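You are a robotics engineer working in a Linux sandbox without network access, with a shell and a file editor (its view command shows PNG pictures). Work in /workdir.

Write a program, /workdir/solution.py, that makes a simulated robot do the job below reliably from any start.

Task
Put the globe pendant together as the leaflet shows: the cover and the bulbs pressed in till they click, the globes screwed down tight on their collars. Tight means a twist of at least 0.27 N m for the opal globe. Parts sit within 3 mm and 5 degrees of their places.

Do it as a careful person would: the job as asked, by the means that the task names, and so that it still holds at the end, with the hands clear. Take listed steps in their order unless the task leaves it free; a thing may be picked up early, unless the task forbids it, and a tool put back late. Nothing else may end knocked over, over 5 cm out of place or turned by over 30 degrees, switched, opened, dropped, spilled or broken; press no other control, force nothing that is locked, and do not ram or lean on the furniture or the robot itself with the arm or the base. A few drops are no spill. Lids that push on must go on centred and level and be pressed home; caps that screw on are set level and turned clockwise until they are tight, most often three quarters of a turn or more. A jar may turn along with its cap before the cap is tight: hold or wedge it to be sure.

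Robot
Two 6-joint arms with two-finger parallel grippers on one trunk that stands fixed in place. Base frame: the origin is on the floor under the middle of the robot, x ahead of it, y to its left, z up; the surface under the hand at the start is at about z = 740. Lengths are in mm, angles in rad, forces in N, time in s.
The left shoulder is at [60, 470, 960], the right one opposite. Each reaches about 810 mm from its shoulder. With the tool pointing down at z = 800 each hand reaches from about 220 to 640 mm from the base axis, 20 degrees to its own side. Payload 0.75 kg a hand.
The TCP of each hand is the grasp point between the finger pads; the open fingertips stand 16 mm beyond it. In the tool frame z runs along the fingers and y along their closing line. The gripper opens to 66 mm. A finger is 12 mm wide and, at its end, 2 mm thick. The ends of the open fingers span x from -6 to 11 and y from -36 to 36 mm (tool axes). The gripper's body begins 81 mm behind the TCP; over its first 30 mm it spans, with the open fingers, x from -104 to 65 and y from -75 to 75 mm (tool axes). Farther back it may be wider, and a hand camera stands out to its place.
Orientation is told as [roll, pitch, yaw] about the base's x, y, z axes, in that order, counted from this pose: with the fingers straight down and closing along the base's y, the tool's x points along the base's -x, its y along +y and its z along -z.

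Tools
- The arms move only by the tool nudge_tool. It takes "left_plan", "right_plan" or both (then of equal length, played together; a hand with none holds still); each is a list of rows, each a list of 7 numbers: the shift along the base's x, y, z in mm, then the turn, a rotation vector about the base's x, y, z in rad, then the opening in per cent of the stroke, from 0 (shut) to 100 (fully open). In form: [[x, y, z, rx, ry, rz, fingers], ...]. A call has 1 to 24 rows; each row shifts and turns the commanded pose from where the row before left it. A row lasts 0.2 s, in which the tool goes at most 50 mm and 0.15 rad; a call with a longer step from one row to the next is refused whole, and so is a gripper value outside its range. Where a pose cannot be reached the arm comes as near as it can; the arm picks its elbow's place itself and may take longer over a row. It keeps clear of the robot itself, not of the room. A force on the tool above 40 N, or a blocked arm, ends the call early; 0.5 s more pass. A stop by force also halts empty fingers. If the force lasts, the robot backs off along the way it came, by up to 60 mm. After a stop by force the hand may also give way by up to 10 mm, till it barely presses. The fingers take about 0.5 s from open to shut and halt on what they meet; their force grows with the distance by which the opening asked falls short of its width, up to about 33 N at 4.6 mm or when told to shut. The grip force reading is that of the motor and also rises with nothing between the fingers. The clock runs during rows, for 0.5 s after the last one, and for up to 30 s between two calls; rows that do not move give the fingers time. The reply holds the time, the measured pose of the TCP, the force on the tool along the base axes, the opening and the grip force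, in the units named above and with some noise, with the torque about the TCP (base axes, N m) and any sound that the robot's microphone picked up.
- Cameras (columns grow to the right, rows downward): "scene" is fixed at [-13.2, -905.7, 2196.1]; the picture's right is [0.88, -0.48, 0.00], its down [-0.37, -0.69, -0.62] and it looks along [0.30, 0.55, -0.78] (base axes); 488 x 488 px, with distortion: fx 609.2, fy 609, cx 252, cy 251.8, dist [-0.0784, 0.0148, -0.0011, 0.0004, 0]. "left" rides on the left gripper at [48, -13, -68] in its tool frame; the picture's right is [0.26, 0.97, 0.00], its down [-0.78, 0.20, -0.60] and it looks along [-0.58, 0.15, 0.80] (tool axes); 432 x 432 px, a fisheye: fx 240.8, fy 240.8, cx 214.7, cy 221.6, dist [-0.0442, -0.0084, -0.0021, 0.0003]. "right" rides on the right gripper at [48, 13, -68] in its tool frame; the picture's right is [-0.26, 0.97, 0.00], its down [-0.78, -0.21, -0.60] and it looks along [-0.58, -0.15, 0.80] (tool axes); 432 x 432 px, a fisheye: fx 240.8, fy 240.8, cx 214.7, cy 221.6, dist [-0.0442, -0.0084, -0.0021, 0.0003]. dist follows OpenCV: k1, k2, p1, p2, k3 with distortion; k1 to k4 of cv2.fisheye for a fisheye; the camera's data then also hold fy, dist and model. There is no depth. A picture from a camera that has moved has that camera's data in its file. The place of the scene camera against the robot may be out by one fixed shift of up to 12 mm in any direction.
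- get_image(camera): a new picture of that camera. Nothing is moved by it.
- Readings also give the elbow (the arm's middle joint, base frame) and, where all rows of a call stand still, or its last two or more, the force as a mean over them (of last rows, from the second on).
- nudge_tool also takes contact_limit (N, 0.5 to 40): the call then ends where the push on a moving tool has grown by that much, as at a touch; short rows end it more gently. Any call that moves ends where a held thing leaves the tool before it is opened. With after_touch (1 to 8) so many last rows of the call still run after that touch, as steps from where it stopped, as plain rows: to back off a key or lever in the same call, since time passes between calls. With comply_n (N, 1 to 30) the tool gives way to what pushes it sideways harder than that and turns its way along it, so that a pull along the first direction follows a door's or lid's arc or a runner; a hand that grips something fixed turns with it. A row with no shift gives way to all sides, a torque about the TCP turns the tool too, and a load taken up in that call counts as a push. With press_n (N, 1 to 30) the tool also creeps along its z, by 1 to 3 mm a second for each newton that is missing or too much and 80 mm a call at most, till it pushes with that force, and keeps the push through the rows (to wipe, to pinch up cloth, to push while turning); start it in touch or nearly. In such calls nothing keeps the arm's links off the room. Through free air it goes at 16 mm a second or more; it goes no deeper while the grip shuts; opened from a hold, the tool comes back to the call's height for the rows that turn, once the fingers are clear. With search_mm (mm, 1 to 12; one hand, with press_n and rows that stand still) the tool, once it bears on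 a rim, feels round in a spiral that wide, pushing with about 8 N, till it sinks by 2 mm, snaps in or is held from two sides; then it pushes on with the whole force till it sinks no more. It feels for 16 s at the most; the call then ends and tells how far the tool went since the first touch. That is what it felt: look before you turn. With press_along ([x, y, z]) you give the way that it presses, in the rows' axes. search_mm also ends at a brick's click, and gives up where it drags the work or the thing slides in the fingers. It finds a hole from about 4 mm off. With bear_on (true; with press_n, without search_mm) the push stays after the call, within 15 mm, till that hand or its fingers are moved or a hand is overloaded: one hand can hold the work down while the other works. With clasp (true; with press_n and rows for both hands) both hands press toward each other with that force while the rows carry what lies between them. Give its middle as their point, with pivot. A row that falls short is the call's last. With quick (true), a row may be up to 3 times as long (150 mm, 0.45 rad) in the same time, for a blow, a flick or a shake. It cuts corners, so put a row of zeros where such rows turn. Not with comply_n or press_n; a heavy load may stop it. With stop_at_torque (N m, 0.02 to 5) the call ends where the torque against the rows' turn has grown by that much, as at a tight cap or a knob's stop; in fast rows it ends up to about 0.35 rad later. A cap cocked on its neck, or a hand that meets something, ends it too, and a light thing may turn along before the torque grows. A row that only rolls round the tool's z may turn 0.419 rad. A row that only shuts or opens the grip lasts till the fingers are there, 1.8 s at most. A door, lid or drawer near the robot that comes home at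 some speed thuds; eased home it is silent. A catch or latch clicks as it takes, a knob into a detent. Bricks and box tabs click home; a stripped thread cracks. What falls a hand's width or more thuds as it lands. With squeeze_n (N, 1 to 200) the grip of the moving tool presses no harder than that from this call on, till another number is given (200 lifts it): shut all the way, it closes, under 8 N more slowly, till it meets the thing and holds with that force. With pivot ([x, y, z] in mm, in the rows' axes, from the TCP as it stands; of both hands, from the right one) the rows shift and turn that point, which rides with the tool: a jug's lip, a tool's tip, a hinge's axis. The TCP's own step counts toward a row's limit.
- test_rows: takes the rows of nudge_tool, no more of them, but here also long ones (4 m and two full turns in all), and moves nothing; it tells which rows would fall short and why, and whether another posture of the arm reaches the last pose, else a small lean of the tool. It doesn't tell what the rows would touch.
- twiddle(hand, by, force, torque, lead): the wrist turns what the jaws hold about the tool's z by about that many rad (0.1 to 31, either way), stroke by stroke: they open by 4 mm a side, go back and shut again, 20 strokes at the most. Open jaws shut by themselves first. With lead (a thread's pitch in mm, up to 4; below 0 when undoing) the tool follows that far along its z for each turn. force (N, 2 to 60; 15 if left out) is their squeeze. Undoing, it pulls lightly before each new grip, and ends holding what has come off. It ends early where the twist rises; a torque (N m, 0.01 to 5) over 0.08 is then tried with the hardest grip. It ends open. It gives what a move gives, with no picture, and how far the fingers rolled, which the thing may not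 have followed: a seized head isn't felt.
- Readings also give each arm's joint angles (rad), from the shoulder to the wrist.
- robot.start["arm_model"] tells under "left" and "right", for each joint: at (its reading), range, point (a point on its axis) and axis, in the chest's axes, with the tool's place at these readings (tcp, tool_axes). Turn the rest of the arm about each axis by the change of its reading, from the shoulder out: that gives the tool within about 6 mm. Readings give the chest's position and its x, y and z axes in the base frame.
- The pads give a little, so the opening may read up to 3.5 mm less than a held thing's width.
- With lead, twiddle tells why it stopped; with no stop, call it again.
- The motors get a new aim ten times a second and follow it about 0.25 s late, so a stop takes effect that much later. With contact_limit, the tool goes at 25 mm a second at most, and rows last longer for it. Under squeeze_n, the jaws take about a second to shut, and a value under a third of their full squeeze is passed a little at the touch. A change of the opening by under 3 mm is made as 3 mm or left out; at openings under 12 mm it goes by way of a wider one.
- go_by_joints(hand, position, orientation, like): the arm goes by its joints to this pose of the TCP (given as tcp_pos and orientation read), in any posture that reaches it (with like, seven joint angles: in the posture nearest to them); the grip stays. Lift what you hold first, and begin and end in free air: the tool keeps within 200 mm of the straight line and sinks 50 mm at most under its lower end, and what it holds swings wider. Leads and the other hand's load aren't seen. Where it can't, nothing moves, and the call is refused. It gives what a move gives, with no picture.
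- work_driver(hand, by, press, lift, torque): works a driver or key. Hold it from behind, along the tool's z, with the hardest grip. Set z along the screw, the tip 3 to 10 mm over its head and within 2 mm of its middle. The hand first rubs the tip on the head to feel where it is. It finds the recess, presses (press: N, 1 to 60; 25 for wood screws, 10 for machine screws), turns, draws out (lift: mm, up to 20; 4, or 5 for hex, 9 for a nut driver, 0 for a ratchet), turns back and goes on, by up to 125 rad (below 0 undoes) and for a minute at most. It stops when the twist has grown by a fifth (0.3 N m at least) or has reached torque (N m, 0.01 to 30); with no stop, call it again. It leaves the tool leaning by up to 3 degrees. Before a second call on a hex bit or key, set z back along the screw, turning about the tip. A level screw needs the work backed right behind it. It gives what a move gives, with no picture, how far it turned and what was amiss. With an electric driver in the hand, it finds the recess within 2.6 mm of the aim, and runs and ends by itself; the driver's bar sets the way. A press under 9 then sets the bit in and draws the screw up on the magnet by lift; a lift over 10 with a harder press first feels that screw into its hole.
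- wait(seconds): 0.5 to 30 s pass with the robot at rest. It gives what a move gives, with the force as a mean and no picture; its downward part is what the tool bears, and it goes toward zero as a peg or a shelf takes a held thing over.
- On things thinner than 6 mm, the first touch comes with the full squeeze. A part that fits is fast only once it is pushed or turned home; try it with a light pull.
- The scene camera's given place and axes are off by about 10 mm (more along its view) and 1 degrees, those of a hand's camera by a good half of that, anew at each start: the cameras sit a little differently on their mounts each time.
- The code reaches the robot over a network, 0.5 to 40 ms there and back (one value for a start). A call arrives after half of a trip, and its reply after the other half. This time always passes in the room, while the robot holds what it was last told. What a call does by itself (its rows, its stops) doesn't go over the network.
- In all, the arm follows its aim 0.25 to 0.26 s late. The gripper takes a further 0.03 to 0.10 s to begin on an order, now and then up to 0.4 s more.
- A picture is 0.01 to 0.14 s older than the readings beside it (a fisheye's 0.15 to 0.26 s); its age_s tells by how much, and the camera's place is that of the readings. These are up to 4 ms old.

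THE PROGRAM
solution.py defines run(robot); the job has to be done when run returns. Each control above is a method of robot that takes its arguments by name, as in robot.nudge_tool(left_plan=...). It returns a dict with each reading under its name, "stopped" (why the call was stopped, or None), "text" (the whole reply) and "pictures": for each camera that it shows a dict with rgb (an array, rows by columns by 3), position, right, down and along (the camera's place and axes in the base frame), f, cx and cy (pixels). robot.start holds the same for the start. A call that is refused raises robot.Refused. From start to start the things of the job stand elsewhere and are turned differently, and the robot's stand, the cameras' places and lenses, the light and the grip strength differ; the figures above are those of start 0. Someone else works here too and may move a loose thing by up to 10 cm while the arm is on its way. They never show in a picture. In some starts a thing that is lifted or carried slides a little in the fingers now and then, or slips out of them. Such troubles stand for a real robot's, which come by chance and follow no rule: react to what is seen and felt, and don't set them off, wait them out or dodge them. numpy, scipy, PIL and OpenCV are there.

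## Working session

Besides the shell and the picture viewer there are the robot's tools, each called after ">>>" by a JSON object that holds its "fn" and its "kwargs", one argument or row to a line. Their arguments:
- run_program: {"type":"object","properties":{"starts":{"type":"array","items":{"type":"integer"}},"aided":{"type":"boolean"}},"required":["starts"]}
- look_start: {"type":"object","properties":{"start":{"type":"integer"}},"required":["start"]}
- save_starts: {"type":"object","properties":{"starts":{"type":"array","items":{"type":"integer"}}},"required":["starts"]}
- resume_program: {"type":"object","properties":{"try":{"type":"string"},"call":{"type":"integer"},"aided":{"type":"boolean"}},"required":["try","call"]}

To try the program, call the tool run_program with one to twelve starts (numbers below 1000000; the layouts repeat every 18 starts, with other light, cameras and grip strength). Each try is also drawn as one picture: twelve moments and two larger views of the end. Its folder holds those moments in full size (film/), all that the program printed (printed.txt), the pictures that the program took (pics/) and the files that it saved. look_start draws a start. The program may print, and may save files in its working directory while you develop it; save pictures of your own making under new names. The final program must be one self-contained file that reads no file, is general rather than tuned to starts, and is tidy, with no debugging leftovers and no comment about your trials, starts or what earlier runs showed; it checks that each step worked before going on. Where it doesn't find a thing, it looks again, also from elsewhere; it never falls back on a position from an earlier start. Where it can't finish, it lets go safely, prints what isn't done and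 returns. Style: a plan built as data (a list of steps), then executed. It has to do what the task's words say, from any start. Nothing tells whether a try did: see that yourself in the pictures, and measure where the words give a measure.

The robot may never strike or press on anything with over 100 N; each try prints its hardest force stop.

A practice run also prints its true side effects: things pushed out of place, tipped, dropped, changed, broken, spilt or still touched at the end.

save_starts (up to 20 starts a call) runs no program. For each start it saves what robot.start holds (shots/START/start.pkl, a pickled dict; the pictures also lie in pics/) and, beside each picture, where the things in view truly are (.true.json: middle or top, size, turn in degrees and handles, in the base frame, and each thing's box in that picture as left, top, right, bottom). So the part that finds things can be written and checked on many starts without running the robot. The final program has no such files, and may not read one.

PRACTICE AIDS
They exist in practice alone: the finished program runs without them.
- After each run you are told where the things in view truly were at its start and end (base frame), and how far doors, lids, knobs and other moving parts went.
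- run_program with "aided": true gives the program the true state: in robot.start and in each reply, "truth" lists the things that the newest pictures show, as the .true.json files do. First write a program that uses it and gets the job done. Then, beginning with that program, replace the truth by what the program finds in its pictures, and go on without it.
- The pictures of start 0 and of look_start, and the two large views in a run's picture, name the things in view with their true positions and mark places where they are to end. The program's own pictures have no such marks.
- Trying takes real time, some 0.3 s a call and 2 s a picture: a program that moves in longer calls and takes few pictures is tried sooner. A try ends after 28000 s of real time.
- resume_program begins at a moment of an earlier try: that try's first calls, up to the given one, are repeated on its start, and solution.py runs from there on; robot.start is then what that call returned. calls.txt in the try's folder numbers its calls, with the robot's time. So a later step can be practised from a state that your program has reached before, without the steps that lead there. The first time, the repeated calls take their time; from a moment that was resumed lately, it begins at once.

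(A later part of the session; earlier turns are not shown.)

```bash
cd /workdir && cat src/i_bench.py src/j_job.py
```

```text
# ------------------------------------------------------------------------------------- looking about and carrying

# Where a hand hovers to survey its half of the table: x, y outward, heading and lean in degrees. It rests at the last.
SURVEY = [(270, 500, -80, -10), (310, 60, 0, -10), (420, 110, -30, 20), (350, 230, -20, -20), (560, 230, -70, 5),
          (595, 380, -80, -10), (610, 480, -20, 0), (560, 470, -110, -20), (400, 480, 10, -15), (300, 420, 50, -10)]
ELSEWHERE = np.array([(0, 0, 0, 0), (-15, 15, 25, 10), (10, -10, -25, 15), (0, 0, 10, 25)])


def survey_pose(arm, x, y, heading, lean):
    return frame([x, arm.side * y, TABLE + 225], tool_axes(arm.side * heading * DEG, lean * DEG))


class Bench:
    """Both arms at the table. One works at a time, while the other rests at its own side."""

    def __init__(self, robot):
        self.arms = [Arm(robot, hand) for hand in HANDS]
        self.busy, self.world, self.views, self.surveys = list(self.arms), World(), [], 0

    def withdraw(self, arm):
        way, arm.way_out = arm.way_out, []
        for stop in way:
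            if stop[2, 3] > arm.pose[2, 3] + 3:
                arm.glide(stop, speed=110)

    def travel(self, arm, pose):
        self.withdraw(arm)
        arm.follow(Room(arm, self.world.things()).route(arm.joints(pose), arm.width, arm.held))

    def rest(self, but=None):
        for arm in [arm for arm in self.busy if arm is not but]:
            self.travel(arm, survey_pose(arm, *SURVEY[-1]))
            self.busy.remove(arm)

    def look_from(self, arm, pose):
        self.rest(but=arm)
        self.busy = [arm]
        self.travel(arm, pose)
        return arm.look()

    def open_wide(self, arm):
        self.withdraw(arm)
        if arm.opening < STROKE:
            arm.grip(STROKE)

    def look_closely(self, arm, visit):
        self.open_wide(arm)
        arm.way_out = visit.way_out
        arm.glide(visit.way_out[0], visit.pose)
        return arm.look()

    def survey(self):
        """Look over the whole table, each time from somewhat different places."""
        stops = SURVEY + ELSEWHERE[self.surveys % len(ELSEWHERE)]
        self.surveys += 1
        self.rest()
        for arm in self.arms:
            self.open_wide(arm)
        self.views = [self.look_from(arm, survey_pose(arm, *stop)) for arm in self.arms for stop in stops]
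        if not self.world.canopy:
            calibrate(self.arms, self.views)
        self.world.read(self.views)
        mark("world", [a.errors.copy() for a in self.arms], [(t.kind, t.pose, t.sure) for t in self.world.things()], self.world.bare, list(self.world.fitted))  # dev
        note("SURVEY", *[f"\n    {t.kind} {t.place} t{tilt(t.pose) / DEG:.0f} s{t.sure:.2f}" for t in self.world.things()[:3] + self.world.loose])  # dev

    def spot_again(self, part, view):
        """Correct a loose part's place by a new picture."""
        fit = fit_thing(part, self.world.things(), [view], doubts(4, 1, 1, 3), (20, 10, 5, 3, 2))
        note("spot", part.kind, fit.place - part.place, fit.sure, fit.seen, fit.support)  # dev
        if fit.support < 0.4 or norm(fit.place - part.place) > 9 or self.world.has_changed(view, part.place):
            raise Setback(f"things round a {part.kind} have moved")
        part.pose = frame(fit.place, fit.pose[:3, :3] if part.kind == "cover" else part.pose[:3, :3])

    def spot_canopy(self, view, also=(), leeway=3.0):
        """The canopy's pose as this picture has it."""
        canopy, things = self.world.canopy, [*self.world.things(), *also]
        fit = max((fit_thing(canopy, things, [view], doubts(leeway, 2, 0.7, leeway / 2), reaches)
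                   for reaches in ((8, 4, 2, 2), (16, 10, 5, 3, 2), (32, 20, 12, 6, 3, 2))), key=lambda fit: fit.sure)
        note("canopy", fit.place - canopy.place, turn_of(fit.pose @ inverse(canopy.pose)) / DEG, fit.sure, fit.seen)  # dev
        mark("canopy", canopy.pose, fit.pose, [(t.kind, t.pose) for t in things])  # dev
        if fit.sure < 0.3:
            raise Setback("the canopy is no longer where it was")
        canopy.pose = frame([*fit.place[:2], TABLE], rot(2, bearing(fit.pose[:, 0])))
        return fit.pose

    def spot_held(self, arm, view):
        """Find how the part sits in the fingers, where it may have slid or turned."""
        held, outline = arm.held, DETAILS[arm.held.kind]
        if not any(-6 < arm.width - width < 2 for width in WIDTHS[held.kind]):
            raise Setback(f"the {held.kind} has slipped")
        views = [view.altered(pose=arm.mount(), clear=view.lens, leniency=0.4)]
        doubt = np.r_[1.5, 0.5, 1.5, (1.5 + 3 * np.abs(held.axis) * (held.kind == "bulb")) * DEG]
        old = Fit(views, outline, held.pose, 0.1 * doubt, (2,))
        fit = max((Fit(views, outline, held.pose, doubt, reaches) for reaches in ((3, 2), (10, 5, 3, 2))),
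                  key=lambda fit: fit.sure)
        guesses = [fit.pose @ frame(axes=rot(2, np.pi / 2))] * (held.kind == "bulb" and not held.sure)
        if fit.support < 0.5:
            guesses += [varied(frame(TIP), [x, 0, z, 0, angle, 0]) @ frame(-TIP) @ held.pose
                        for x, z, angle in product((-8, -4, 0, 4), (-4, 0, 4, 8), np.arange(-3, 4) * 0.25)]
        for guess in guesses:
            other = Fit(views, outline, guess, doubt * [2, 1, 2, 1, 3, 1], (8, 5, 3, 2))
            fit = other if other.sure > max(fit.sure, old.sure + 0.08) else fit
        note("held", fit.place - held.place, turn_of(fit.pose @ inverse(held.pose)) / DEG, fit.support, old.hits, fit.hits, "w", arm.width)  # dev
        mark("held", held.kind, held.pose, fit.pose)  # dev
        slid = fit.support > 0.4 and fit.sure > 1.3 * old.sure
        share = 1 if slid else 0.5 * (apart(held.pose, fit.pose) < 16 and norm(fit.place - held.place) < 2)
        arm.held = Thing(held.kind, between(held.pose, fit.pose, share), fit.support if share else old.support)
        return Thing(held.kind, arm.pose @ arm.held.pose)

    def inspect(self, part):
        """Look at a bulb or globe from low down, from as many sides as it takes to tell how it is turned."""
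        distance, least = {"bulb": (45, 2), "globe": (75, 1)}[part.kind]
        far = [view for view in self.views if part.kind == "globe" and view.sees(part.place)]
        far, views = sorted(far, key=lambda view: norm(view.eye - part.place))[:4], []
        while len(views) < 4:
            arm, visit = plan_vantage(self.arms, self.world, part.place, distance, 45 * DEG, [v.eye for v in views])
            if not arm:
                break
            self.spot_again(part, self.look_from(arm, visit.way_out[1]))
            views.append(self.look_closely(arm, visit))
            self.spot_again(part, views[-1])
            pose, clearness = study(part, self.world.things(), views + far)
            part.pose = self.world.at_rest(part, pose)
            note("inspect", part.kind, part.place, "t%.0f y%.0f" % (tilt(pose) / DEG, bearing(pose[:, 0]) / DEG), clearness, true(part.kind, part.place))  # dev
            if clearness > 1 and len(views) >= least + (clearness < 6 and part.kind == "globe"):
                break
        part.inspected = True

    def pick(self, move):
        arm, part = move.arm, move.part
        held, visit = inverse(move.pick.pose) @ part.pose, move.pick
        note("PICK", arm.hand, part.kind, part.place, "cost", move.cost, "lean %.0f->%.0f" % (lean_of(visit.pose) / DEG, lean_of(move.put.pose) / DEG), "open", visit.opening)  # dev
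        self.spot_again(part, self.look_from(arm, visit.way_out[1]))
        arm.grip(visit.opening)
        arm.way_out = moved_to(visit, part.pose @ inverse(held)).way_out
        arm.glide(arm.way_out[0], speed=110)
        self.spot_again(part, arm.look())
        visit = moved_to(visit, part.pose @ inverse(held))
        arm.settle(shifted(visit.way_out[0], -4 * UP), across=1.2, height=5)
        arm.glide(between(visit.pose, visit.way_out[0], 0.25), speed=50)
        arm.settle(visit.pose, across=0.7, height=1.0)
        if norm(arm.miss(visit.pose)[:3]) > 6:
            raise Setback(f"the fingers did not get round the {part.kind}")
        arm.grip(0)
        note("gripped", arm.width, arm.miss(visit.pose)[:3], true(part.kind, part.place))  # dev
        if not any(-6 < arm.width - width < 2 for width in WIDTHS[part.kind]):
            arm.grip(visit.opening)
            raise Setback(f"the fingers did not take the {part.kind}")
        self.world.loose.remove(part)
        arm.held = Thing(part.kind, inverse(arm.pose) @ part.pose, 0.0)
        arm.held.pose[1, 3] = 0
        self.withdraw(arm)
        self.spot_held(arm, arm.look())

    def release(self, arm, visit):
        arm.relax()
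        arm.held, arm.way_out = None, moved_to(visit, arm.pose).way_out
        arm.grip(visit.opening)
        arm.glide(arm.way_out[0], speed=110)

    def put_down(self, move):
        arm, visit = move.arm, move.put
        view = self.look_from(arm, visit.way_out[1])
        part = self.spot_held(arm, view)
        if self.world.has_changed(view, move.goal[:3, 3], [part]):
            self.world.usable[norm((table_grid(0) - move.goal[:3, 3])[..., :2]) < 110] = 0
            raise Setback("the free place is no longer free")
        axes = swing((visit.pose @ arm.held.pose)[:3, 2], move.goal[:3, 2]) @ visit.pose[:3, :3]
        goal = pinned(move.goal[:3, 3], axes, arm.held.place)
        arm.way_out = moved_to(visit, goal).way_out
        arm.glide(arm.way_out[0], shifted(goal, 7 * UP), speed=80)
        arm.lower(shifted(goal, -2 * UP), arm.held.place, 2)
        part.pose = arm.pose @ arm.held.pose
        part.pose[2, 3], part.parkings = move.goal[2, 3], move.part.parkings + 1
        self.release(arm, visit)
        self.world.loose.append(part)
        self.withdraw(arm)
        self.spot_again(part, arm.look())
        note("PARKED", part.kind, part.place, true(part.kind, part.place))  # dev

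    def carry(self, move):
        """Carry a part to a free place; one that has not been inspected is inspected instead."""
        if move.part.kind in ("bulb", "globe") and not move.part.inspected:
            self.inspect(move.part)
        else:
            self.pick(move)
            self.put_down(move)

    def free_hands(self):
        """After a setback: set down what a hand still holds, or else let go and draw back."""
        for arm in self.arms:
            if arm.held and arm.width > min(WIDTHS[arm.held.kind]) / 2:
                self.withdraw(arm)
                part = Thing(arm.held.kind, arm.pose @ arm.held.pose)
                move = plan_parking([arm], self.world, part) or plan_parking([arm], self.world, part, False)
                if not move:
                    raise Setback(f"there is no place to set the {part.kind} down")
                self.put_down(move)
            elif arm.opening == 0:
                arm.held = None
                arm.grip(arm.width + 12)
            self.withdraw(arm)
# ----------------------------------------------------------------------------------------------------- the job

THREAD_TURN, THREAD_DROP = 745 * DEG, 4.5


class Job(Bench):
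    def __init__(self, robot):
        super().__init__(robot)
        self.to_pull, self.turned = 2 * self.arms, np.zeros(len(SOCKETS))
        self.in_doubt = None

    def first_parking(self, parts, **manner):
        return next(filter(None, (plan_parking(self.arms, self.world, part, **manner) for part in parts)), None)

    def draw_canopy(self):
        """Draw one side of the canopy a little toward the robot, or first clear a part out of its way."""
        world, way = self.world, np.array([-28.0, 0, 0])
        swept = Solids([Thing("canopy", shifted(world.canopy.pose, 0.9 * (2 - len(self.to_pull) % 2) * way))])
        in_way = [part for part in world.loose if swept.gap(part.place) < max(WIDTHS[part.kind]) / 2 + 12]
        if move := self.first_parking(in_way):
            return self.carry(move)
        arm = self.to_pull[0] if self.to_pull and not in_way else None
        if not arm or not (visits := plan_pull(arm, world, way)):
            if arm and (move := self.first_parking(part for part in world.loose if swept.gap(part.place) < 70)):
                return self.carry(move)
            raise Setback("a part is out of reach")
        self.to_pull.remove(arm)
        self.spot_canopy(self.look_from(arm, visits[0].way_out[1]))
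        arm.grip(visits[0].opening)
        arm.way_out = visits[0].way_out
        arm.glide(arm.way_out[0], shifted(visits[0].pose, 3 * UP), speed=60)
        arm.settle(visits[0].pose, across=1.2, height=2.5)
        arm.grip(0)
        stem = apply(inverse(world.canopy.pose) @ arm.pose, TIP)
        for share in np.minimum(np.arange(1, 13) / 5, 1):
            arm.glide(shifted(visits[0].pose, share * way), speed=30, force=np.array([-7.0, 0, 0]) * share ** 0.3)
            arm.strain = arm.bend(arm.q, [-7.0, 0, 0], TIP) if share == 1 else arm.strain
            note("   pull", arm.miss(visits[1].pose)[:3], arm.force, arm.width, true("canopy", world.canopy.place))  # dev
            if arm.miss(visits[1].pose)[0] > -2:
                break
        arm.glide(arm.pose, speed=40)
        pivot = apply(world.canopy.pose, [-2.6 * stem[0], 0, 0])
        spin = bearing(apply(arm.pose, TIP) - pivot) - bearing(apply(world.canopy.pose, stem) - pivot)
        world.canopy.pose = pinned(apply(arm.pose, TIP), rot(2, spin) @ world.canopy.pose[:3, :3], stem)
        self.release(arm, visits[1])
        self.withdraw(arm)
        self.spot_canopy(arm.look(), leeway=10)
        note("PULLED", world.canopy.place, bearing(world.canopy.pose[:, 0]) / DEG, true("canopy", world.canopy.place))  # dev

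    def make_room(self):
        """Bring parts to the front that the hands could not reach past the canopy when their turn comes."""
        world, order = self.world, list(SEATS)
        for _ in range(24):
            stranded = [part for part in world.loose if not can_pick(self.arms, part, [
                world.canopy, *world.holders, *(Thing(kind, world.seat(kind, number))
                                                for kind in order[:order.index(part.kind) + 1]
                                                for number in range(len(SEATS[kind])))])]
            moves = [plan_parking(self.arms, world, part) for part in stranded]
            move = min(filter(None, moves), key=lambda move: move.pick.cost, default=None)
            note("stranded", [(p.kind, p.place, m and round(float(m.pick.cost), 1)) for p, m in zip(stranded, moves)])  # dev
            if self.to_pull and (len(self.to_pull) % 2 or not all(move and move.pick.cost < 9 for move in moves)):
                self.draw_canopy()
            elif move:
                self.carry(move)
            else:
                return

    def next_move(self, kind, number):
        """The next move toward filling a seat, and whether it goes to the seat; else it goes to a free place."""
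        world, seat = self.world, self.world.seat(kind, number)
        parts = [part for part in world.loose if part.kind == kind]
        parts = [part for part in parts if norm(part.place - seat[:3, 3]) < 25] or parts
        parts.sort(key=lambda part: -part.place[1] * seat[1, 3])
        if not parts:
            raised = [part for part in world.loose if part.kind == "globe" and part.place[2] > TABLE + 38]
            if self.surveys > 1 and (move := self.first_parking(raised)):
                return move, False
            raise Setback(f"no {kind} was found")
        on_seat = [part for part in world.loose if part.kind != kind and norm(part.place - seat[:3, 3]) < 45]
        if move := self.first_parking(on_seat):
            return move, False
        if moves := list(filter(None, (plan_fitting(self.arms, world, part, seat) for part in parts))):
            return min(moves, key=lambda move: max(move.cost, 5) - 2 * move.part.inspected), True
        parts.sort(key=lambda part: not part.inspected)
        near = [other for place in [*(part.place for part in parts), seat[:3, 3]]
                for other in sorted(world.loose, key=lambda other: norm(other.place - place))
                if 0 < norm(other.place - place) < 130 and not other.parkings]
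        return (self.first_parking([part for part in parts if not part.parkings or tilt(part.pose) > 0.2], seat=seat)
                or self.first_parking(other for part in parts for other in in_the_way(self.arms, world, part, seat)
                                      if other.parkings < 3)
                or self.first_parking([part for part in parts if 0 < part.parkings < 4], seat=seat)
                or self.first_parking([part for part in parts if tilt(part.pose) > 0.5], upright=False)
                or self.first_parking(near)), False

    def fetch(self, kind, number):
        """End with a part in a hand that can take it to the seat."""
        for _ in range(16):
            move, to_seat = self.next_move(kind, number)
            if not move:
                self.draw_canopy()
            elif to_seat and (move.part.inspected or kind in ("cover", "collar")):
                self.pick(move)
                return move
            else:
                self.carry(move)
        raise Setback(f"no {kind} could be brought to its place")

    def aim(self, arm, view, planned, number):
        """The pose of the tool that seats the held part, by one picture of both; it is near the planned one."""
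        kind = arm.held.kind
        seat = self.spot_canopy(view, [self.spot_held(arm, view)]) @ frame(SEATS[kind][number])
        axes = swing((planned @ arm.held.pose)[:3, 2], UP) @ planned[:3, :3]
        if kind in ("cover", "bulb"):
            axes = rot(2, wrap(bearing(seat[:, 0]) - bearing(axes @ arm.held.pose[:3, 0]), np.pi)) @ axes
        goal = pinned(seat[:3, 3], axes, arm.held.place)
        mark("aim", kind, number, seat, arm.pose, arm.held.pose)  # dev
        q = arm.joints(goal)
        if (arm.held.sure < 0.3 or apart(arm.pose_at(q), goal) > 1 or norm(turn_of(goal @ inverse(planned))) > 25 * DEG
                or Room(arm, self.world.things()).hand_gap(q, arm.width) < -1):
            raise Setback(f"the {kind} has shifted too far in the fingers")
        return goal

    def push(self, arm, goal, point, force):
        """Bear down on the held part; tell how far it still is over its seat."""
        arm.glide(shifted(goal, -arm.miss(goal, point)[2] * UP), speed=25, force=-force * UP, point=point)
        note("   push", force, arm.miss(goal, point)[:3], arm.force, arm.heard, true(arm.held.kind, apply(goal, arm.held.place)))  # dev
        return -arm.miss(goal, point)[2]

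    def enter(self, arm, goal, point, search):
        """Let the held part down from just over its seat; tell whether it went in."""
        kind = arm.held.kind
        depth = {"cover": 10, "collar": 10, "bulb": 5.5, "globe": 6.3}[kind]
        arm.settle(shifted(goal, (HOLDS[kind].rise + 2.5) * UP), point)
        note("   hover", arm.miss(goal, point)[:3], EVENTS[-1][2])  # dev
        if arm.lower(goal, point, 4) > depth and search:
            arm.feel_about(search)
            note("   SEARCH", arm.miss(goal, point)[:3], [l for l in REC.log[-1][2]["text"].split("\n") if "touch" in l or "sank" in l], true(kind, apply(goal, arm.held.place)))  # dev
        return -arm.miss(goal, point)[2] < depth

    def press_home(self, arm, goal, point):
        goal = shifted(goal, -arm.miss(goal, point)[:3] * [1, 1, 0])
        for force in (9, 13, 16, 19, 22, 25, 28):
            if "snap" in arm.heard or self.push(arm, goal, point, force) < -6:
                break
        return "snap" in arm.heard

    def is_seated(self, view, kind, number, height):
        """Whether a picture shows a part on its seat, or at most so high over it; the world takes note of it."""
        world = self.world
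        seat = self.spot_canopy(view, leeway=6) @ frame(SEATS[kind][number])
        world.fitted = [other for other in world.fitted if other != (kind, number)]
        world.loose = [part for part in world.loose if part.kind != kind or norm(part.place - seat[:3, 3]) > 35]
        for doubt, reaches in (doubts(0.3, 4, 1, 2), (6, 3, 2)), (doubts(3, 4, 8, 8), (14, 8, 4, 2)):
            fit = max((fit_thing(Thing(kind, shifted(seat, rise * UP)), world.things(), [view.altered(leniency=0.4)],
                                 doubt, reaches, SEATED[kind]) for rise in (0, 4, 8, 12, 17)), key=lambda fit: fit.sure)
            off = fit.place - seat[:3, 3]
            note("CHECK", kind, number, off, "tilt", tilt(fit.pose) / DEG, fit.support, fit.seen, true(kind, seat[:3, 3]))  # dev
            if fit.support > 0.36 and norm(off[:2]) < 2.5 and -4 < off[2] < height + 3:
                world.fitted.append((kind, number))
                self.in_doubt = None
                return True
        if fit.support > 0.5:
            world.loose.append(Thing(kind, fit.pose))
        return False

    def examine(self, kind, number, height):
        """Look at a seat from close by, with room left for whatever may be on it."""
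        seat, world = self.world.seat(kind, number), self.world
        world.loose += [Thing(kind, shifted(seat, rise * UP)) for rise in (0, 15)]
        arm, visit = plan_vantage(self.arms, world, seat[:3, 3], 75 if kind == "globe" else 55, 35 * DEG)
        if not arm:
            raise Setback(f"there is no room to look at the {kind}")
        self.look_from(arm, visit.way_out[1])
        return self.is_seated(self.look_closely(arm, visit), kind, number, height)

    def check_seat(self, arm, kind, number, height):
        if not self.is_seated(arm.look(), kind, number, height) and not self.examine(kind, number, height):
            raise Setback(f"the {kind} does not sit right")

    def fit(self, kind, number):
        """Fetch a part and set it on its seat; press it home if it is one that clicks."""
        height = THREAD_DROP * (kind == "globe")
        if self.in_doubt == (kind, number):
            self.examine(kind, number, height)
        if (kind, number) in self.world.fitted:
            return
        move = self.fetch(kind, number)
        arm, visit, self.in_doubt = move.arm, move.put, None
        goal = self.aim(arm, self.look_from(arm, visit.way_out[1]), visit.pose, number)
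        for search in (0, 3, 5):
            self.withdraw(arm)
            arm.way_out, arm.heard = moved_to(visit, goal).way_out, ""
            arm.glide(between(*arm.way_out, 0.25 if kind == "collar" else 0.1), speed=80)
            goal = self.aim(arm, arm.look(), visit.pose, number)
            arm.way_out, foot = moved_to(visit, goal).way_out, apply(arm.held.pose, -FOOT[kind] * UP)
            arm.glide(arm.way_out[0], speed=60)
            if self.enter(arm, goal, foot, search) and (kind in ("collar", "globe") or self.press_home(arm, goal, foot)):
                break
            arm.relax()
        else:
            raise Setback(f"the {kind} did not go in")
        self.world.fitted.append((kind, number))
        self.turned[number], self.in_doubt = 0, (kind, number)
        self.release(arm, visit)
        self.check_seat(arm, kind, number, height)

    def stroke(self, arm, number, pose_for, first, last):
        """Turn the gripped globe from one heading toward the other; tell whether it got tight."""
        heading = first
        while heading > last + 0.01:
            step = min(heading - last, (20 if self.turned[number] < THREAD_TURN - 70 * DEG else 4) * DEG)
            path = [pose_for(heading - share * step) for share in (0.33, 0.67, 1)]
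            arm.glide(*path, force=-3 * UP, point=HOLDS["globe"].points[0])
            heading -= step
            self.turned[number] += step
            note("   turn %.0f" % (self.turned[number] / DEG), arm.moment[2], arm.width, arm.force, true("globe", self.world.seat("globe", number)[:3, 3]))  # dev
            # The reading includes the wrist's friction, so it must go well beyond what counts as tight.
            if arm.moment[2] > 0.75 - 0.25 * ramp(self.turned[number], THREAD_TURN + 2, THREAD_TURN + 5):
                return True
            if arm.width < 53.5:
                break
        return False

    def screw(self, number):
        """Screw a globe down, stroke by stroke, till a fresh grip too finds it tight."""
        self.fit("globe", number)
        if not (plan := plan_strokes(self.arms, self.world, number)):
            raise Setback("there is no room to turn the globe")
        arm, lean, first, last, visit = plan
        point = HOLDS["globe"].points[0]
        centre = apply(self.spot_canopy(self.look_from(arm, visit.way_out[1])), SEATS["globe"][number])

        def pose_for(heading):
            height = THREAD_DROP * ramp(self.turned[number], THREAD_TURN, 0)
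            return pinned(centre + height * UP, tool_axes(heading, lean), point)

        def heading_of(pose):
            return (first + last) / 2 + wrap(bearing(pose[:, 1]) - np.pi / 2 - (first + last) / 2)

        def swing_to(heading):
            arm.glide(*map(pose_for, np.linspace(heading_of(arm.pose), heading, 20)), speed=150)
            arm.settle(pose_for(heading), point, across=1.0, height=2.0)

        arm.grip(STROKE)
        arm.way_out = moved_to(visit, pose_for(heading_of(visit.pose))).way_out
        arm.glide(shifted(arm.way_out[0], 8 * UP), speed=80)
        arm.glide(pose_for(heading_of(visit.pose)), speed=50)
        tight = 0
        while tight < 2:
            if self.turned[number] > 2.5 * THREAD_TURN:
                self.world.fitted.remove(("globe", number))
                raise Setback("the globe does not get tight")
            swing_to(first)
            arm.grip(0)
            if arm.width < 52:
                raise Setback("the fingers did not take the globe")
            tight += self.stroke(arm, number, pose_for, first, last)
            arm.glide(arm.pose, speed=60)
            arm.grip(STROKE)
        swing_to(heading_of(visit.pose))
        self.withdraw(arm)
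        self.in_doubt = ("globe", number)
        self.check_seat(arm, "globe", number, 0)

    def stand_clear(self):
        self.free_hands()
        self.rest()

    def attempt(self, step):
        """Do a step, looking at the table anew after each setback; tell whether it was done."""
        for count in range(7):
            try:
                if count and step.action is not Job.stand_clear:
                    self.free_hands()
                    self.survey()
                note("STEP", step.words)  # dev
                step.action(self, *step.arguments)
                return True
            except Setback as setback:
                note("SETBACK", setback)  # dev
                print(f"While trying to {step.words}: {setback}.")
        return False


Step = namedtuple("Step", "words action arguments", defaults=[()])
STAND_CLEAR = Step("take the hands clear", Job.stand_clear)
PLAN = [
    Step("find the parts", Job.survey),
    Step("bring the parts within reach", Job.make_room),
    Step("press the cover on", Job.fit, ("cover", 0)),
    *(Step(f"set collar {n + 1} on", Job.fit, ("collar", n)) for n in range(4)),
    *(Step(f"press bulb {n + 1} in", Job.fit, ("bulb", n)) for n in range(4)),
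    *(step for n in range(4) for step in (Step(f"set globe {n + 1} on", Job.fit, ("globe", n)),
                                          Step(f"screw globe {n + 1} tight", Job.screw, (n,)))),
    STAND_CLEAR,
]


def run(robot):
    job = Job(robot)
    for index, step in enumerate(PLAN):
        if not job.attempt(step):
            job.attempt(STAND_CLEAR)
            print("Not done: " + "; ".join(step.words for step in PLAN[index:-1] or PLAN[-1:]) + ".")
            return
    print("The pendant is put together.")
```

```bash
cd /workdir && sed -n 190,260p src/b_things.py; sed -n 1,60p src/c_view.py; cat src/z_dev.py
```

```text
def beside_globe(points, eye):
    """Which points a globe at the origin does not hide."""
    rays = unit(eye - points)
    return norm(points - rays * np.minimum(np.sum(points * rays, 1), 0)[:, None]) > 30.5


def neck_outline(eye):
    """A globe with as much of its neck as shows."""
    neck = [curve[beside_globe(curve, eye)] for curve, _ in drum_outline(eye, 15, -34.6, -26.3, "", (6, 24))[:3]]
    return globe_outline(eye) + [(curve, "warm") for curve in neck if len(curve) > 1]


OUTLINES = {
    "canopy": canopy_outline,
    "globe holder": lambda eye: oblong(14 * UP, 170, 170, "shine", (20, 20)),
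    "bulb holder": lambda eye: oblong(20 * UP, 180, 50, "shine", (20, 8)),
    "cover": cover_outline,
    "collar": collar_outline,
    "bulb": bulb_outline,
    "globe": globe_outline,
}
DETAILS = OUTLINES | {"bulb": chips_outline, "globe": neck_outline}
SEATED = DETAILS | {"collar": band_outline}

# Sections through a finger in the tool's axes: z, least and most x, inner and outer y from the pad.
FINGER = np.array([[-78, -24, 20, 9, 28], [-53, -27, 23, 6.5, 29], [-42, -23, 25.5, 6, 29], [-32, -19, 21, 5, 25],
                   [-23, -16, 18, 3.5, 19], [15.7, -2, 9.5, 0, 2]])


def finger_section(z, width, side, count=2):
    low, high, inner, outer = (np.interp(z, FINGER[:, 0], column) for column in FINGER.T[1:])
    return [[x, side * (width / 2 + y), z] for x in np.linspace(low, high, count) for y in (inner, outer)]


def fingers_outline(eye, width):
    curves = []
    for side in (1, -1):
        edges = [([8.1, 1.5, 15.7], [15.9, 18.6, -23.1], 16)]
        if side * eye[1] < width / 2 - 10:
            edges += [([-25.5, 6.7, -52.4], [-1.5, -0.07, 14.8], 24), ([-1.5, -0.07, 14.8], [9.1, 0.1, 15.2], 4)]
        curves += [(((line(*edge) + [0, width / 2, 0]) * [1, side, 1])[::-side], "dark") for edge in edges]
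    return curves


@cache
def hand_balls(width):
    """Balls (x, y, z, radius) that stand for the fingers, the rail, the camera, the motor's housing and the wrist."""
    fingers = [[*point, 0] for z in (15.7, 10, 4, -3, -12, -23, -32, -42, -53, -66) for side in (1, -1)
               for point in finger_section(z, width, side, 3 if z > -20 else 4)]
    rail = [[x, y, -91, 13] for x in (-24, -1, 22) for y in np.linspace(-65, 65, 8)]
    camera = [[53, y, -76, 15] for y in (-13, 13)]
    housing = [[x, y, z, 17] for x in (-105, -80, -55) for y in (-10, 10) for z in (-110, -122)]
    return np.array(fingers + rail + camera + housing + [[0, 0, z, 38] for z in (-125, -160, -200)])


@cache
def part_balls(kind):
    """Balls that stand for a carried part."""
    return np.array({
        "cover": [[x, y, z, 5] for x, y, z in product((-19, -6, 6, 19), (-14, 0, 14), (-5, 5))],
        "collar": [[*point, 4.5] for radius in (6, 16.5) for point in arc(0, *square_to(UP), radius)],
        "bulb": [[0, 0, z, 7.5] for z in (-13.5, -4.5, 4.5, 13.5)],
        "globe": [[0, 0, 0, 30], *([*point, 5] for point in arc(-29 * UP, *square_to(UP), 11, count=8))]}[kind], float)
# ---------------------------------------------------------------------------------------------------- pictures

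def table_colour(picture):
    rgb = cv2.GaussianBlur(np.float32(picture["rgb"]), (0, 0), 1.5).reshape(-1, 3)
    rgb = rgb[rgb.mean(1) > 70]
    blue = rgb[:, 2] / (rgb[:, 0] + 1)
    return np.median(rgb[blue >= np.percentile(blue, 60)], 0)


class View:
    """A hand camera's picture, its lens and pose, and maps of how well each pixel fits each material."""
    leniency = 0.0  # how much more like the material than the thing itself its background may look

    def __init__(self, picture, arm):
        self.arm, self.q, self.width = arm, arm.q, arm.width
        self.focal = np.array([picture["f"], picture["fy"]])
        self.middle = np.array([picture["cx"], picture["cy"]])
        self.bend = np.r_[picture["dist"][::-1], 1]
        self.rgb = picture["rgb"]  # dev
        rgb = np.float32(picture["rgb"])
        ratio = np.log((cv2.GaussianBlur(rgb, (0, 0), 0.6) + 8) / (arm.table_colour + 8))
        warm, light = ratio[..., 0] - ratio[..., 2], ratio.mean(2)
        lit, plain = ramp(light, -1.2, -0.8), ramp(np.abs(warm - 0.3), 0.28, 0.08)
        self.colour = rgb / arm.table_colour.mean()
        self.maps = {
            "table": ramp(warm, 0.18, 0.08) * lit,
            "thing": ramp(warm, 0.08, 0.28) * lit,
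            "white": ramp(warm, 0.08, 0.22) * ramp(warm, 0.62, 0.46) * ramp(light, -0.9, -0.5),
            "brass": ramp(warm, 0.3, 0.55) * lit,
            "pale": 0.7 * light - 2.5 * np.abs(warm - 0.5),
            "dark": ramp(light, -0.3, -1.3),
            "shine": light + 0.6 * warm,
            "warm": 1.5 * warm,
            "plain": plain,
            "sooty": 0.7 * (plain - light),
        }
        rows, columns = np.indices(warm.shape)
        self.lens = np.float32(np.hypot(columns - self.middle[0], rows - self.middle[1]) < 0.95 * self.focal[0])
        self.locate()

    @property
    def eye(self):
        return self.pose[:3, 3]

    def altered(self, **changes):
        other = copy(self)
        vars(other).update(changes)
        return other

    def locate(self):
        """Take the camera's pose from what is now known of the arm, and blank out the fingers."""
        mount = self.arm.mount()
        self.pose = self.arm.pose_at(self.q) @ mount
        clear = np.uint8(self.lens)
        levels = np.linspace(15.7, -78, 20)
        for side, pair in product((1, -1), zip(levels, levels[1:])):
            corners = self.project([p for z in pair for p in finger_section(z, self.width, side, 5)], mount)
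            cv2.fillConvexPoly(clear, cv2.convexHull(np.int32(np.round(corners))), 0)
        self.clear = np.float32(cv2.erode(clear, np.ones((3, 3), np.uint8), borderValue=0))



# ---- development recorder (not in the final program)
import pickle as _pickle, time as _time, traceback as _tb
_inner_run = run
EVENTS = []
np.set_printoptions(precision=1, suppress=True, linewidth=200)
_KIND = {'pendant canopy': 'canopy', 'brass collar': 'collar', 'opal globe': 'globe', 'terminal cover': 'cover', 'capsule bulb': 'bulb'}
_NOTES = []
_LIMIT = 3


def note(*a):
    _NOTES.append("%d " % len(REC.log) + " ".join("%.2f" % x if isinstance(x, float) else str(x) for x in a))
    if a[0] == "SETBACK" and sum("SETBACK" in n for n in _NOTES) >= _LIMIT:
        raise SystemError(str(a[1]))


def mark(*a):
    EVENTS.append((a[0], len(REC.log) - 1, *[np.copy(x) if isinstance(x, np.ndarray) else x for x in a[1:]]))


def true(kind, place):
    for e in REC.log[::-1][:6]:
        ts = [t for t in e[2].get("truth") or [] if _KIND.get(t["name"]) == kind]
        if ts:
            t = min(ts, key=lambda t: norm(np.subtract(t["centre"], place)))
            return "TRUE %s y%.0f t%.0f" % (np.subtract(t["centre"], place) + 2 * UP * (kind == "globe"), t["yaw"], t["tilt"])
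    return ""


class _Rec:
    def __init__(self, robot):
        self._r = robot; self.start = robot.start; self.Refused = robot.Refused
        self.log = [("start", {}, robot.start, 0)]

    def __getattr__(self, name):
        f = getattr(self._r, name)
        def call(**kw):
            t = _time.time()
            try:
                r = f(**kw)
            except self.Refused as e:
                self.log.append((name, kw, {"refused": str(e)}, _time.time() - t)); raise
            self.log.append((name, kw, r, _time.time() - t))
            return r
        return call


def run(robot):
    global REC
    REC = _Rec(robot)
    t, c = _time.time(), _time.process_time()
    try:
        _inner_run(REC)
    except SystemError as e:
        print("DEV STOP", e, [n for n in _NOTES if "STEP" in n][-1])
    except Exception:
        print(_tb.format_exc())
    finally:
        with open("log.pkl", "wb") as f:
            _pickle.dump(REC.log, f)
        with open("events.pkl", "wb") as f:
            _pickle.dump(EVENTS, f)
        with open("notes.txt", "w") as f:
            f.write("\n".join(_NOTES) + "\n")
        n = sum(e[0] == "get_image" for e in REC.log)
        print("real %.0f s, cpu %.0f s, %d calls, %d pics (%.0f s)" % (_time.time() - t, _time.process_time() - c, len(REC.log) - 1, n, sum(e[3] for e in REC.log if e[0] == "get_image")))
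```

```bash
cd /workdir && cat src/h_plan.py src/g_close.py
```

```text
# ---------------------------------------------------------------------------------------------- planning moves

# place: where the part is held. points: where in the tool that place may lie. lean: how the tool best leans when
# fitting it. rise: how far over its seat it hangs clear of it.
Hold = namedtuple("Hold", "place points lean rise")
HOLDS = {"cover": Hold(2 * UP, [TIP], 45 * DEG, 14), "collar": Hold(0 * UP, [(4, 0, 12)], 15 * DEG, 17),
         "bulb": Hold(9 * UP, [TIP], 30 * DEG, 9),
         "globe": Hold(0 * UP, [(2, 0, 4), (4, 0, 10), (7, 0, 12.5)], 40 * DEG, 41)}
Visit = namedtuple("Visit", "cost pose opening way_out")
Move = namedtuple("Move", "cost arm part pick put goal")
HEADINGS = np.arange(0, 360, 10) * DEG
LEAST_GAP, PICK_RISE = 2.5, 12
BODY = Solids([Thing("robot", np.eye(4))])


def moved_to(visit, pose):
    return visit._replace(pose=pose, way_out=[shifted(pose, (stop - visit.pose)[:3, 3]) for stop in visit.way_out])


def lean_of(pose):
    return np.arctan2(-pose[..., 2, 0], -pose[..., 2, 2])


def awkwardness(arm, q):
    """How badly a posture suits fine work; infinite where the arm cannot take it."""
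    cost = (4 * ramp(q[..., 2], 0.9, 0.38) ** 2 + 3 * ramp(q[..., 4], 0.6, 0.2) + ramp(q[..., 4], 1.6, 2.0)
            + 0.4 * np.abs(q[..., 3]) + 0.2 * np.abs(q[..., 5]) + ramp(q[..., 1], 1.1, 1.2))
    return np.where(arm.chain.within(q), cost, np.inf)


class Room:
    """How much room an arm, and what it holds, has among the things on the table."""

    def __init__(self, arm, things):
        self.arm, self.solids = arm, Solids(things)

    def gap(self, centres, radii):
        return (np.minimum(self.solids.gap(centres), centres[..., 2] - TABLE) - radii).min(-1)

    def hand_gap(self, q, width):
        balls = hand_balls(round(width))
        elbow, wrist, _, tool = self.arm.chain.links(q + self.arm.errors[:6])
        centres = np.concatenate([apply(tool, balls[:, :3]), np.linspace(wrist, elbow, 8, axis=-2)[..., 1:5, :]], -2)
        centres[..., :len(balls), 2] += 7 * (balls[:, 2] > 3)  # the fingertips may come close to what is under them
        gap = self.gap(centres + self.arm.errors[6:9], np.r_[balls[:, 3], [35] * 4])
        if centres[..., :len(balls), 0].min() < 260:  # the robot keeps off its own base by its readings
            gap = np.minimum(gap, (BODY.gap(apply(self.arm.chain.pose(q), balls[:, :3])) - balls[:, 3]).min(-1))
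        return gap

    def held_gap(self, q, held):
        balls = part_balls(held.kind)
        return self.gap(apply(self.arm.pose_at(q) @ held.pose, balls[:, :3]), balls[:, 3])

    def visit(self, pose, width, held=None, rise=0.0):
        """The best way to and from a pose: straight up a little, then off at a slant. None if there is no room."""
        q = self.arm.joints(pose)
        if not self.arm.chain.within(q):
            return None
        upward = unit(UP - pose[2, 1] * pose[:3, 1])
        above = shifted(pose, (rise + 12) * upward)
        climb = self.arm.joints(np.linspace(pose, above, 3))
        if not self.arm.chain.within(climb).all():
            return None
        closed = self.hand_gap(climb, width).min()
        if closed < LEAST_GAP:
            return None
        for opening in np.minimum(width + np.array([16, 11, 7]), STROKE):
            least = min(closed, self.hand_gap(climb, opening).min())
            if least > (opening - width) / 2:
                break
        visits = []
        slants = sorted((0, 0.5, -0.5, 1.0, -1.0), key=lambda slant: abs(slant + 0.6 * lean_of(pose)))
        for slant in slants if least > LEAST_GAP else ():
            end = shifted(above, 65 * turn(slant * pose[:3, 1]) @ upward)
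            path = self.arm.joints(np.linspace(above, end, 6))
            if self.arm.chain.within(path).all():
                gaps = self.hand_gap(path, opening)
                if held:
                    gaps = np.minimum(gaps, self.held_gap(path, held) + 4)
                gap = min(least, (gaps - np.linspace(0, 5, 6)).min())
                if gap > LEAST_GAP:
                    cost = awkwardness(self.arm, q) + 5 * ramp(gap, 9, 2) ** 2 + ramp(gaps[-1], 25, 0)
                    visits.append(Visit(cost, pose, opening, [above, end]))
                    if gap == least and gaps[-1] > 25:
                        break
        return min(visits, key=lambda visit: visit.cost, default=None)

    def route(self, goal, width, held=None):
        """Joint angles from here to the goal, with the arm raised on the way as much as it must be."""
        start, best = self.arm.q, (-np.inf, None)
        for lift, fold in [(0, 0), *product((0.1, 0.2, 0.32, 0.45, 0.6), (0, 0.6, 1.1))]:
            raised = np.clip(np.array([start, goal]) + lift * np.array([0, -1, fold, 0, 0, 0]), Chain.LOW, Chain.HIGH)
            path = np.vstack([np.linspace(a, b, int(np.abs(b - a).max() / 0.03) + 2)[1:]
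                              for a, b in zip([start, *raised], [*raised, goal])])
            gaps = self.hand_gap(path, width)
            if held:
                gaps = np.minimum(gaps, self.held_gap(path, held))
            places = self.arm.pose_at(path)[:, :3, 3]
            wanted = np.minimum(28, np.minimum(*(gaps[k] - 3 + 0.25 * norm(places - places[k]) for k in (0, -1))))
            best = max(best, ((gaps - wanted).min(), path), key=lambda pair: pair[0])
            if best[0] >= 0:
                break
        if best[0] < -15:
            raise Setback(f"the {self.arm.hand} arm has no clear way")
        return best[1]


def grips_on(part):
    """Poses of the tool that hold a part, each with the width that it spans and a cost of its own."""
    if part.kind == "cover":
        lines = [(side * part.pose[:3, k], width, 0) for k, width in enumerate(WIDTHS["cover"]) for side in (1, -1)
                 if abs(part.pose[2, k]) < 0.5]
    else:
        width, level = WIDTHS[part.kind][0], rot(2, HEADINGS)[:, 1]
        lines = [(way, width, 0) for way in level if part.kind == "globe" or abs(way @ part.axis) < 0.06]
        if part.kind == "globe":
            lines += [(unit(way + slope * UP), width, 3) for way, slope in product(level, (-0.3, 0.3))]
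        elif tilt(part.pose) > 3 * DEG:
            lines += [(side * turn(roll * part.axis) @ unit(np.cross(UP, part.axis)), width, 8 * abs(roll))
                      for side, roll in product((1, -1), (0, 0.3, -0.3))]
    hold, balls = HOLDS[part.kind], part_balls(part.kind)
    floor = (apply(part.pose, balls[:, :3])[:, 2] - balls[:, 3]).min() + 1.5
    grips = []
    for (way, width, cost), (rank, point) in product(lines, enumerate(hold.points)):
        down = unit(way[2] * way - UP)
        axes = np.column_stack([np.cross(way, down), way, down]) @ rot(1, np.arange(-60, 51, 5) * DEG)
        poses = pinned(apply(part.pose, hold.place), axes, point)
        tips = apply(poses, [p for side in (1, -1) for p in finger_section(15.7, width + 10, side)])
        poses[:, 2, 3] += np.maximum(floor - tips[..., 2].min(1), 0)
        grips += [(pose, width, cost + 2 * rank + 0.5 * abs(lean_of(pose))) for pose in poses]
    return grips


def can_pick(arms, part, things):
    poses, widths, _ = zip(*grips_on(part))
    for arm in arms:
        room, cost = Room(arm, things), awkwardness(arm, arm.joints(np.array(poses)))
        for k in np.argsort(cost)[:np.isfinite(cost).sum()]:
            visit = room.visit(poses[k], widths[k], Thing(part.kind, inverse(poses[k]) @ part.pose), PICK_RISE)
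            if visit and visit.cost < 7:
                return True
    return False


def plan_move(arms, world, part, goals, surcharges, fitting):
    """The easiest way to carry a part to one of the goals with one grip, or None. A part in hand keeps its grip."""
    holder, best = next((arm for arm in arms if arm.held), None), None
    arms, grips = ([holder], [(holder.pose, holder.width + 2, 0)]) if holder else (arms, grips_on(part))
    for arm in arms if grips and len(goals) else ():
        picks, widths, costs = (np.array(column) for column in zip(*grips))
        ease = costs + awkwardness(arm, arm.joints(picks))
        kept = np.argsort(ease)[:min(np.isfinite(ease).sum(), 150000 // len(goals))]
        picks, widths, costs, ease = picks[kept], widths[kept], costs[kept], ease[kept]
        puts = np.array(goals) @ inverse(part.pose) @ picks[:, None]
        extra = np.array(surcharges) + np.where(np.abs(puts[..., 2, 1]) < 0.33, 6 * np.abs(puts[..., 2, 1]), np.inf)
        off_lean = np.abs(lean_of(puts) - HOLDS[part.kind].lean)
        extra += np.where(lean_of(puts) > -0.2, 3 * off_lean, np.inf) if fitting else off_lean
        room, visits = Room(arm, world.things(part)), {}

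        def visit(pose, k, rise):
            key = np.round(pose * [30, 30, 30, 0.5]).astype(int).tobytes()
            if key not in visits:
                visits[key] = room.visit(pose, widths[k], Thing(part.kind, inverse(picks[k]) @ part.pose), rise)
            return visits[key]

        least = ease[:, None] + extra + awkwardness(arm, arm.joints(puts))
        for k, g in zip(*np.unravel_index(np.argsort(least, axis=None), least.shape)):
            if least[k, g] >= (best.cost - 0.3 if best else np.inf) or len(visits) > (300 if best else 1200):
                break
            pick = Visit(0, picks[k], 0, []) if holder else visit(picks[k], k, PICK_RISE)
            if pick and (put := visit(puts[k, g], k, HOLDS[part.kind].rise if fitting else PICK_RISE)):
                cost = costs[k] + extra[k, g] + pick.cost + put.cost
                if not best or cost < best.cost:
                    best = Move(cost, arm, part, pick, put, goals[g])
    return best


def plan_fitting(arms, world, part, seat):
    spins = (0, np.pi) if part.kind in ("cover", "bulb") else HEADINGS - bearing(seat[:, 0])
    return plan_move(arms, world, part, seat @ frame(axes=rot(2, spins)), np.zeros(len(spins)), True)


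def in_the_way(arms, world, part, seat):
    """The loose parts that keep the hand from taking this one straight to the seat."""
    cleared = copy(world)
    cleared.loose = []
    if move := plan_fitting(arms, cleared, part, seat):
        for other, visit in product(world.loose, (move.put, move.pick)):
            path = move.arm.track(visit.pose, *visit.way_out)
            if other is not part and Room(move.arm, [other]).hand_gap(path, visit.opening).min() < 2 * LEAST_GAP:
                yield other


def free_places(arms, world, part, seat):
    """Bare places on the table and their costs: best those with room round them from which the seat is reached."""
    grid, usable = table_grid(0)[::4, ::4].reshape(-1, 3), world.usable[::4, ::4].ravel()
    gap = np.minimum(Solids(world.things(part)).gap(grid + 10 * UP, 100), usable)
    reach = np.max([norm((grid - arm.chain.shoulder)[:, :2]) for arm in arms], 0)
    cost = 4 * ramp(gap, 90, 35) ** 2 + np.maximum(reach - 540, 0) / 40 + np.abs(grid[:, 0] - 330) / 100
    cost[gap < 38], places, handy = np.inf, [], []
    while np.isfinite(cost.min()) and len(places) < (6 if seat is None else 16) and len(handy) < 3:
        place = grid[cost.argmin()]
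        places.append((place, cost.min()))
        cost[norm(grid - place) < 45] = np.inf
        if seat is not None:
            later, moved = copy(world), Thing(part.kind, frame(place + FOOT[part.kind] * UP, seat[:3, :3]))
            later.loose = [other for other in world.loose if other is not part]
            if onward := plan_fitting(arms, later, moved, seat):
                handy.append((place, places[-1][1] + onward.cost))
    return handy or places[:6]


def plan_parking(arms, world, part, upright=True, seat=None):
    """Set a part on a free place: upright and best turned as its seat is, or else lying with its top outward."""
    wanted = 0 if upright else 80 * DEG if part.kind == "globe" else 90 * DEG
    axes = turn((wanted - tilt(part.pose)) * unit(np.cross(UP, part.axis))) @ part.pose[:3, :3]
    balls = part_balls(part.kind)
    height = (balls[:, 3] - balls[:, :3] @ axes[2]).max()
    if not upright:
        off = np.abs(wrap(HEADINGS + bearing(axes[:, 2]))) / 3
    elif part.kind in ("cover", "bulb"):
        off = np.abs(wrap(HEADINGS + bearing(axes[:, 0]) - bearing(world.canopy.pose[:, 0]), np.pi))
    else:
        off = 0 * HEADINGS
    pairs = list(product(free_places(arms, world, part, seat), zip(HEADINGS, 3 * ramp(off, 0.15, 0.8))))
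    return plan_move(arms, world, part,
                     [frame(place + height * UP, rot(2, spin) @ axes) for (place, _), (spin, _) in pairs],
                     [first + second for (_, first), (_, second) in pairs], False)


def plan_vantage(arms, world, place, distance, lean, shunned=()):
    """An arm and a visit from which its camera sees a place past the fingertips, from another side than before."""
    headings, leans, distances = np.reshape(
        np.meshgrid(HEADINGS, np.arange(-10, 61, 10) * DEG, distance + np.array([0, 30, 70])), (3, -1))
    axes = tool_axes(headings, leans)
    poses = frame(place + 5 * axes[..., 0] - distances[:, None] * axes[..., 2], axes)
    extra = 6 * np.abs(leans - lean) + (distances - distance) / 30
    for eye in shunned:
        extra += 4 * ramp(np.abs(wrap(headings - bearing(place - eye))), 60 * DEG, 0)
    others = Solids([thing for thing in world.things() if norm(thing.place - place) > 3])
    best = (np.inf, None, None)
    for arm in arms:
        room, least = Room(arm, world.things()), extra + awkwardness(arm, arm.joints(poses))
        for k in np.argsort(least):
            if least[k] >= best[0]:
                break
            if room.hand_gap(arm.joints(poses[k]), STROKE) > 12 and (visit := room.visit(poses[k], STROKE)):
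                hidden = others.hides(place + np.outer([-17, -8, 0, 10], UP), (poses[k] @ arm.mount())[:3, 3])
                best = min(best, (visit.cost + extra[k] + 3 * hidden.sum(), arm, visit), key=lambda b: b[0])
    return best[1:]


def plan_pull(arm, world, way):
    """The visits at which an arm takes the inner stem on its side and, having drawn the canopy, lets it go."""
    stem = max(apply(world.canopy.pose, [[-60, 0, 45], [60, 0, 45]]), key=lambda place: arm.side * place[1])
    poses = pinned(stem, tool_axes(*np.reshape(np.meshgrid(HEADINGS, np.arange(40, 71, 5) * DEG), (2, -1))), TIP)
    cost = awkwardness(arm, arm.joints(poses))
    rooms = [Room(arm, [*world.things(), Thing("canopy", shifted(world.canopy.pose, by))][1:]) for by in (0, way)]
    for k in np.argsort(cost)[:np.isfinite(cost).sum()]:
        visits = [room.visit(shifted(poses[k], by), 26) for room, by in zip(rooms, (0, way))]
        if all(visits) and max(visit.cost for visit in visits) < cost[k] + 3:
            return visits
    return None


def plan_strokes(arms, world, number):
    """The arm, lean and first and last heading with which the fingers can turn a globe farthest in one go."""
    centre, best = world.seat("globe", number)[:3, 3] + 2 * UP, (0, None)
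    for arm, lean in product(arms, np.arange(0, 66, 5) * DEG):
        room = Room(arm, world.things(("globe", number)))
        headings = bearing(centre - arm.chain.shoulder) + np.arange(140, -141, -4) * DEG
        q = arm.joints(pinned(centre, tool_axes(headings, lean), HOLDS["globe"].points[0]))
        fine = arm.chain.within(q) & (q[:, 2] > 0.52) & (q[:, 4] > 0.3)
        if fine.any():
            fine[fine] = room.hand_gap(q[fine], STROKE) > 7
        ends = np.flatnonzero(np.diff(np.r_[0, fine, 0]))
        for first, last in zip(headings[ends[::2]], headings[ends[1::2] - 1]):
            if first - last > best[0]:
                ways = [room.visit(pinned(centre, tool_axes(heading, lean), HOLDS["globe"].points[0]), 60)
                        for heading in (first, (first + last) / 2)]
                if any(ways):
                    best = (first - last, (arm, lean, first, last, ways[0] or ways[1]))
    return best[1] if best[0] > 15 * DEG else None
# ------------------------------------------------------------------------------------------ parts from close by

def evidence(view, solids, material, points):
    """What a picture shows at some points, and whether it can see them."""
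    return view.shows(material, points), view.sees(points) & ~solids.hides(points, view.eye)


def orient_bulb(pose, views, solids):
    """Which end has the white band, where the chips run, and which way the flat base stands; and how clear that is."""
    def contrast(material, first, second):
        total = 0.0
        for view in views:
            values, seen = evidence(view, solids, material, apply(pose, [*first, *second]))
            total += np.mean(np.subtract(*np.split(values, 2)) * np.logical_and(*np.split(seen, 2)))
        return total

    if tilt(pose) > 45 * DEG and contrast("plain", [15 * UP, 17 * UP], [-7 * UP, -9 * UP]) > 0:
        pose = pose @ frame(8 * UP, rot(0, np.pi))
    angles, wave = np.arange(0, 360, 5) * DEG, 0
    for view, z in product(views, CHIPS):
        outs = rot(2, angles)[..., 0]
        points = apply(pose, 7.6 * outs + z * UP)
        values, seen = evidence(view, solids, "warm", points)
        square = ramp(np.sum(outs @ pose[:3, :3].T * unit(view.eye - points), 1), 0.2, 0.45)
        wave += np.sum(ramp(values, 1.1, 2.2) * seen * square * np.exp(4j * angles))
    pose = pose @ frame(axes=rot(2, np.angle(wave) / 4))
    ends = np.array([[x, 0, z] for x in (-4.7, 4.7) for z in (-20.3, -19, -17.5)])
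    lead = contrast("plain", ends, ends[:, [1, 0, 2]])
    return pose @ frame(axes=rot(2, (lead < 0) * np.pi / 2)), abs(lead) / 0.5


def orient_globe(pose, views, solids):
    """Where on a globe the pictures agree on brass that is not just background; and how clear that is."""
    heights = np.linspace(-1, 1, 1500)
    ways = rot(2, 2.39996 * np.arange(1500))[..., 0] * np.sqrt(1 - heights[:, None] ** 2) + np.outer(heights, UP)
    centre, votes = pose[:3, 3], np.zeros(len(ways))
    for view in views:
        eye, points = view.eye - centre, centre + 34.3 * ways
        warmth, seen = evidence(view, solids, "warm", points)
        across = ways - np.outer(ways @ unit(eye), unit(eye))
        unlike = sum(np.abs(view.shows(m, points) - view.shows(m, centre + 42 * unit(across))) for m in ("warm", "shine"))
        vote = np.where(norm(np.cross(unit(points - view.eye), eye)) < 30, 3 * ramp(warmth, 0.75, 1.15) - 2,
                        (1.5 + 1.5 * ramp(unlike, 0.2, 0.6)) * ramp(warmth, 0.45, 0.85) - 2)
        votes += vote * seen * beside_globe(33 * ways, eye) * 150 / norm(eye)
    angles = np.arccos(np.clip(ways @ ways.T, -1, 1)) / DEG
    score = (ramp(angles, 27, 22) * (0.3 + 0.7 * ramp(angles, 10, 16))) @ votes
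    air_under_it = min(solids.gap(centre - 27 * UP), centre[2] - 27 - TABLE)
    score[0] += 5 + np.clip(15 * (air_under_it - 3.3), -60, 60)
    score[1:][heights[1:] < -0.55] = -np.inf  # at rest a globe stands on its neck or lies on its side
    best = score.argmax()
    return frame(centre, axes_along(-ways[best])), (score[best] - score[angles[best] > 30].max()) / 5


def study(part, things, views):
    """A bulb's or globe's whole pose from several pictures, and how clear it is: 1 is clear enough."""
    doubt = doubts(4, 2, 3, 10) if part.kind == "bulb" else doubts(4, 3)
    fits = [(view, fit_thing(part, things, [view], doubt, (12, 6, 3, 2))) for view in views]
    fits = [(view, fit) for view, fit in fits if fit.sure > 0.3]
    if not fits:
        raise Setback(f"a {part.kind} is no longer where it was")
    place = np.average([fit.place for _, fit in fits], 0, [norm(view.eye - fit.place) ** -3 for view, fit in fits])
    views = [view.altered(pose=shifted(view.pose, place - fit.place)) for view, fit in fits]
    others = [thing for thing in things if thing is not part]
    pose = fit_thing(Thing(part.kind, frame(place, part.pose[:3, :3])), others, views, doubt).pose
    pose, clearness = {"bulb": orient_bulb, "globe": orient_globe}[part.kind](pose, views, Solids(others))
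    fit = fit_thing(Thing(part.kind, pose), others, views, doubts(2, 2, 6, 6), (4, 3, 2), DETAILS[part.kind])
    study.fit = fit  # dev
    return fit.pose, clearness
```

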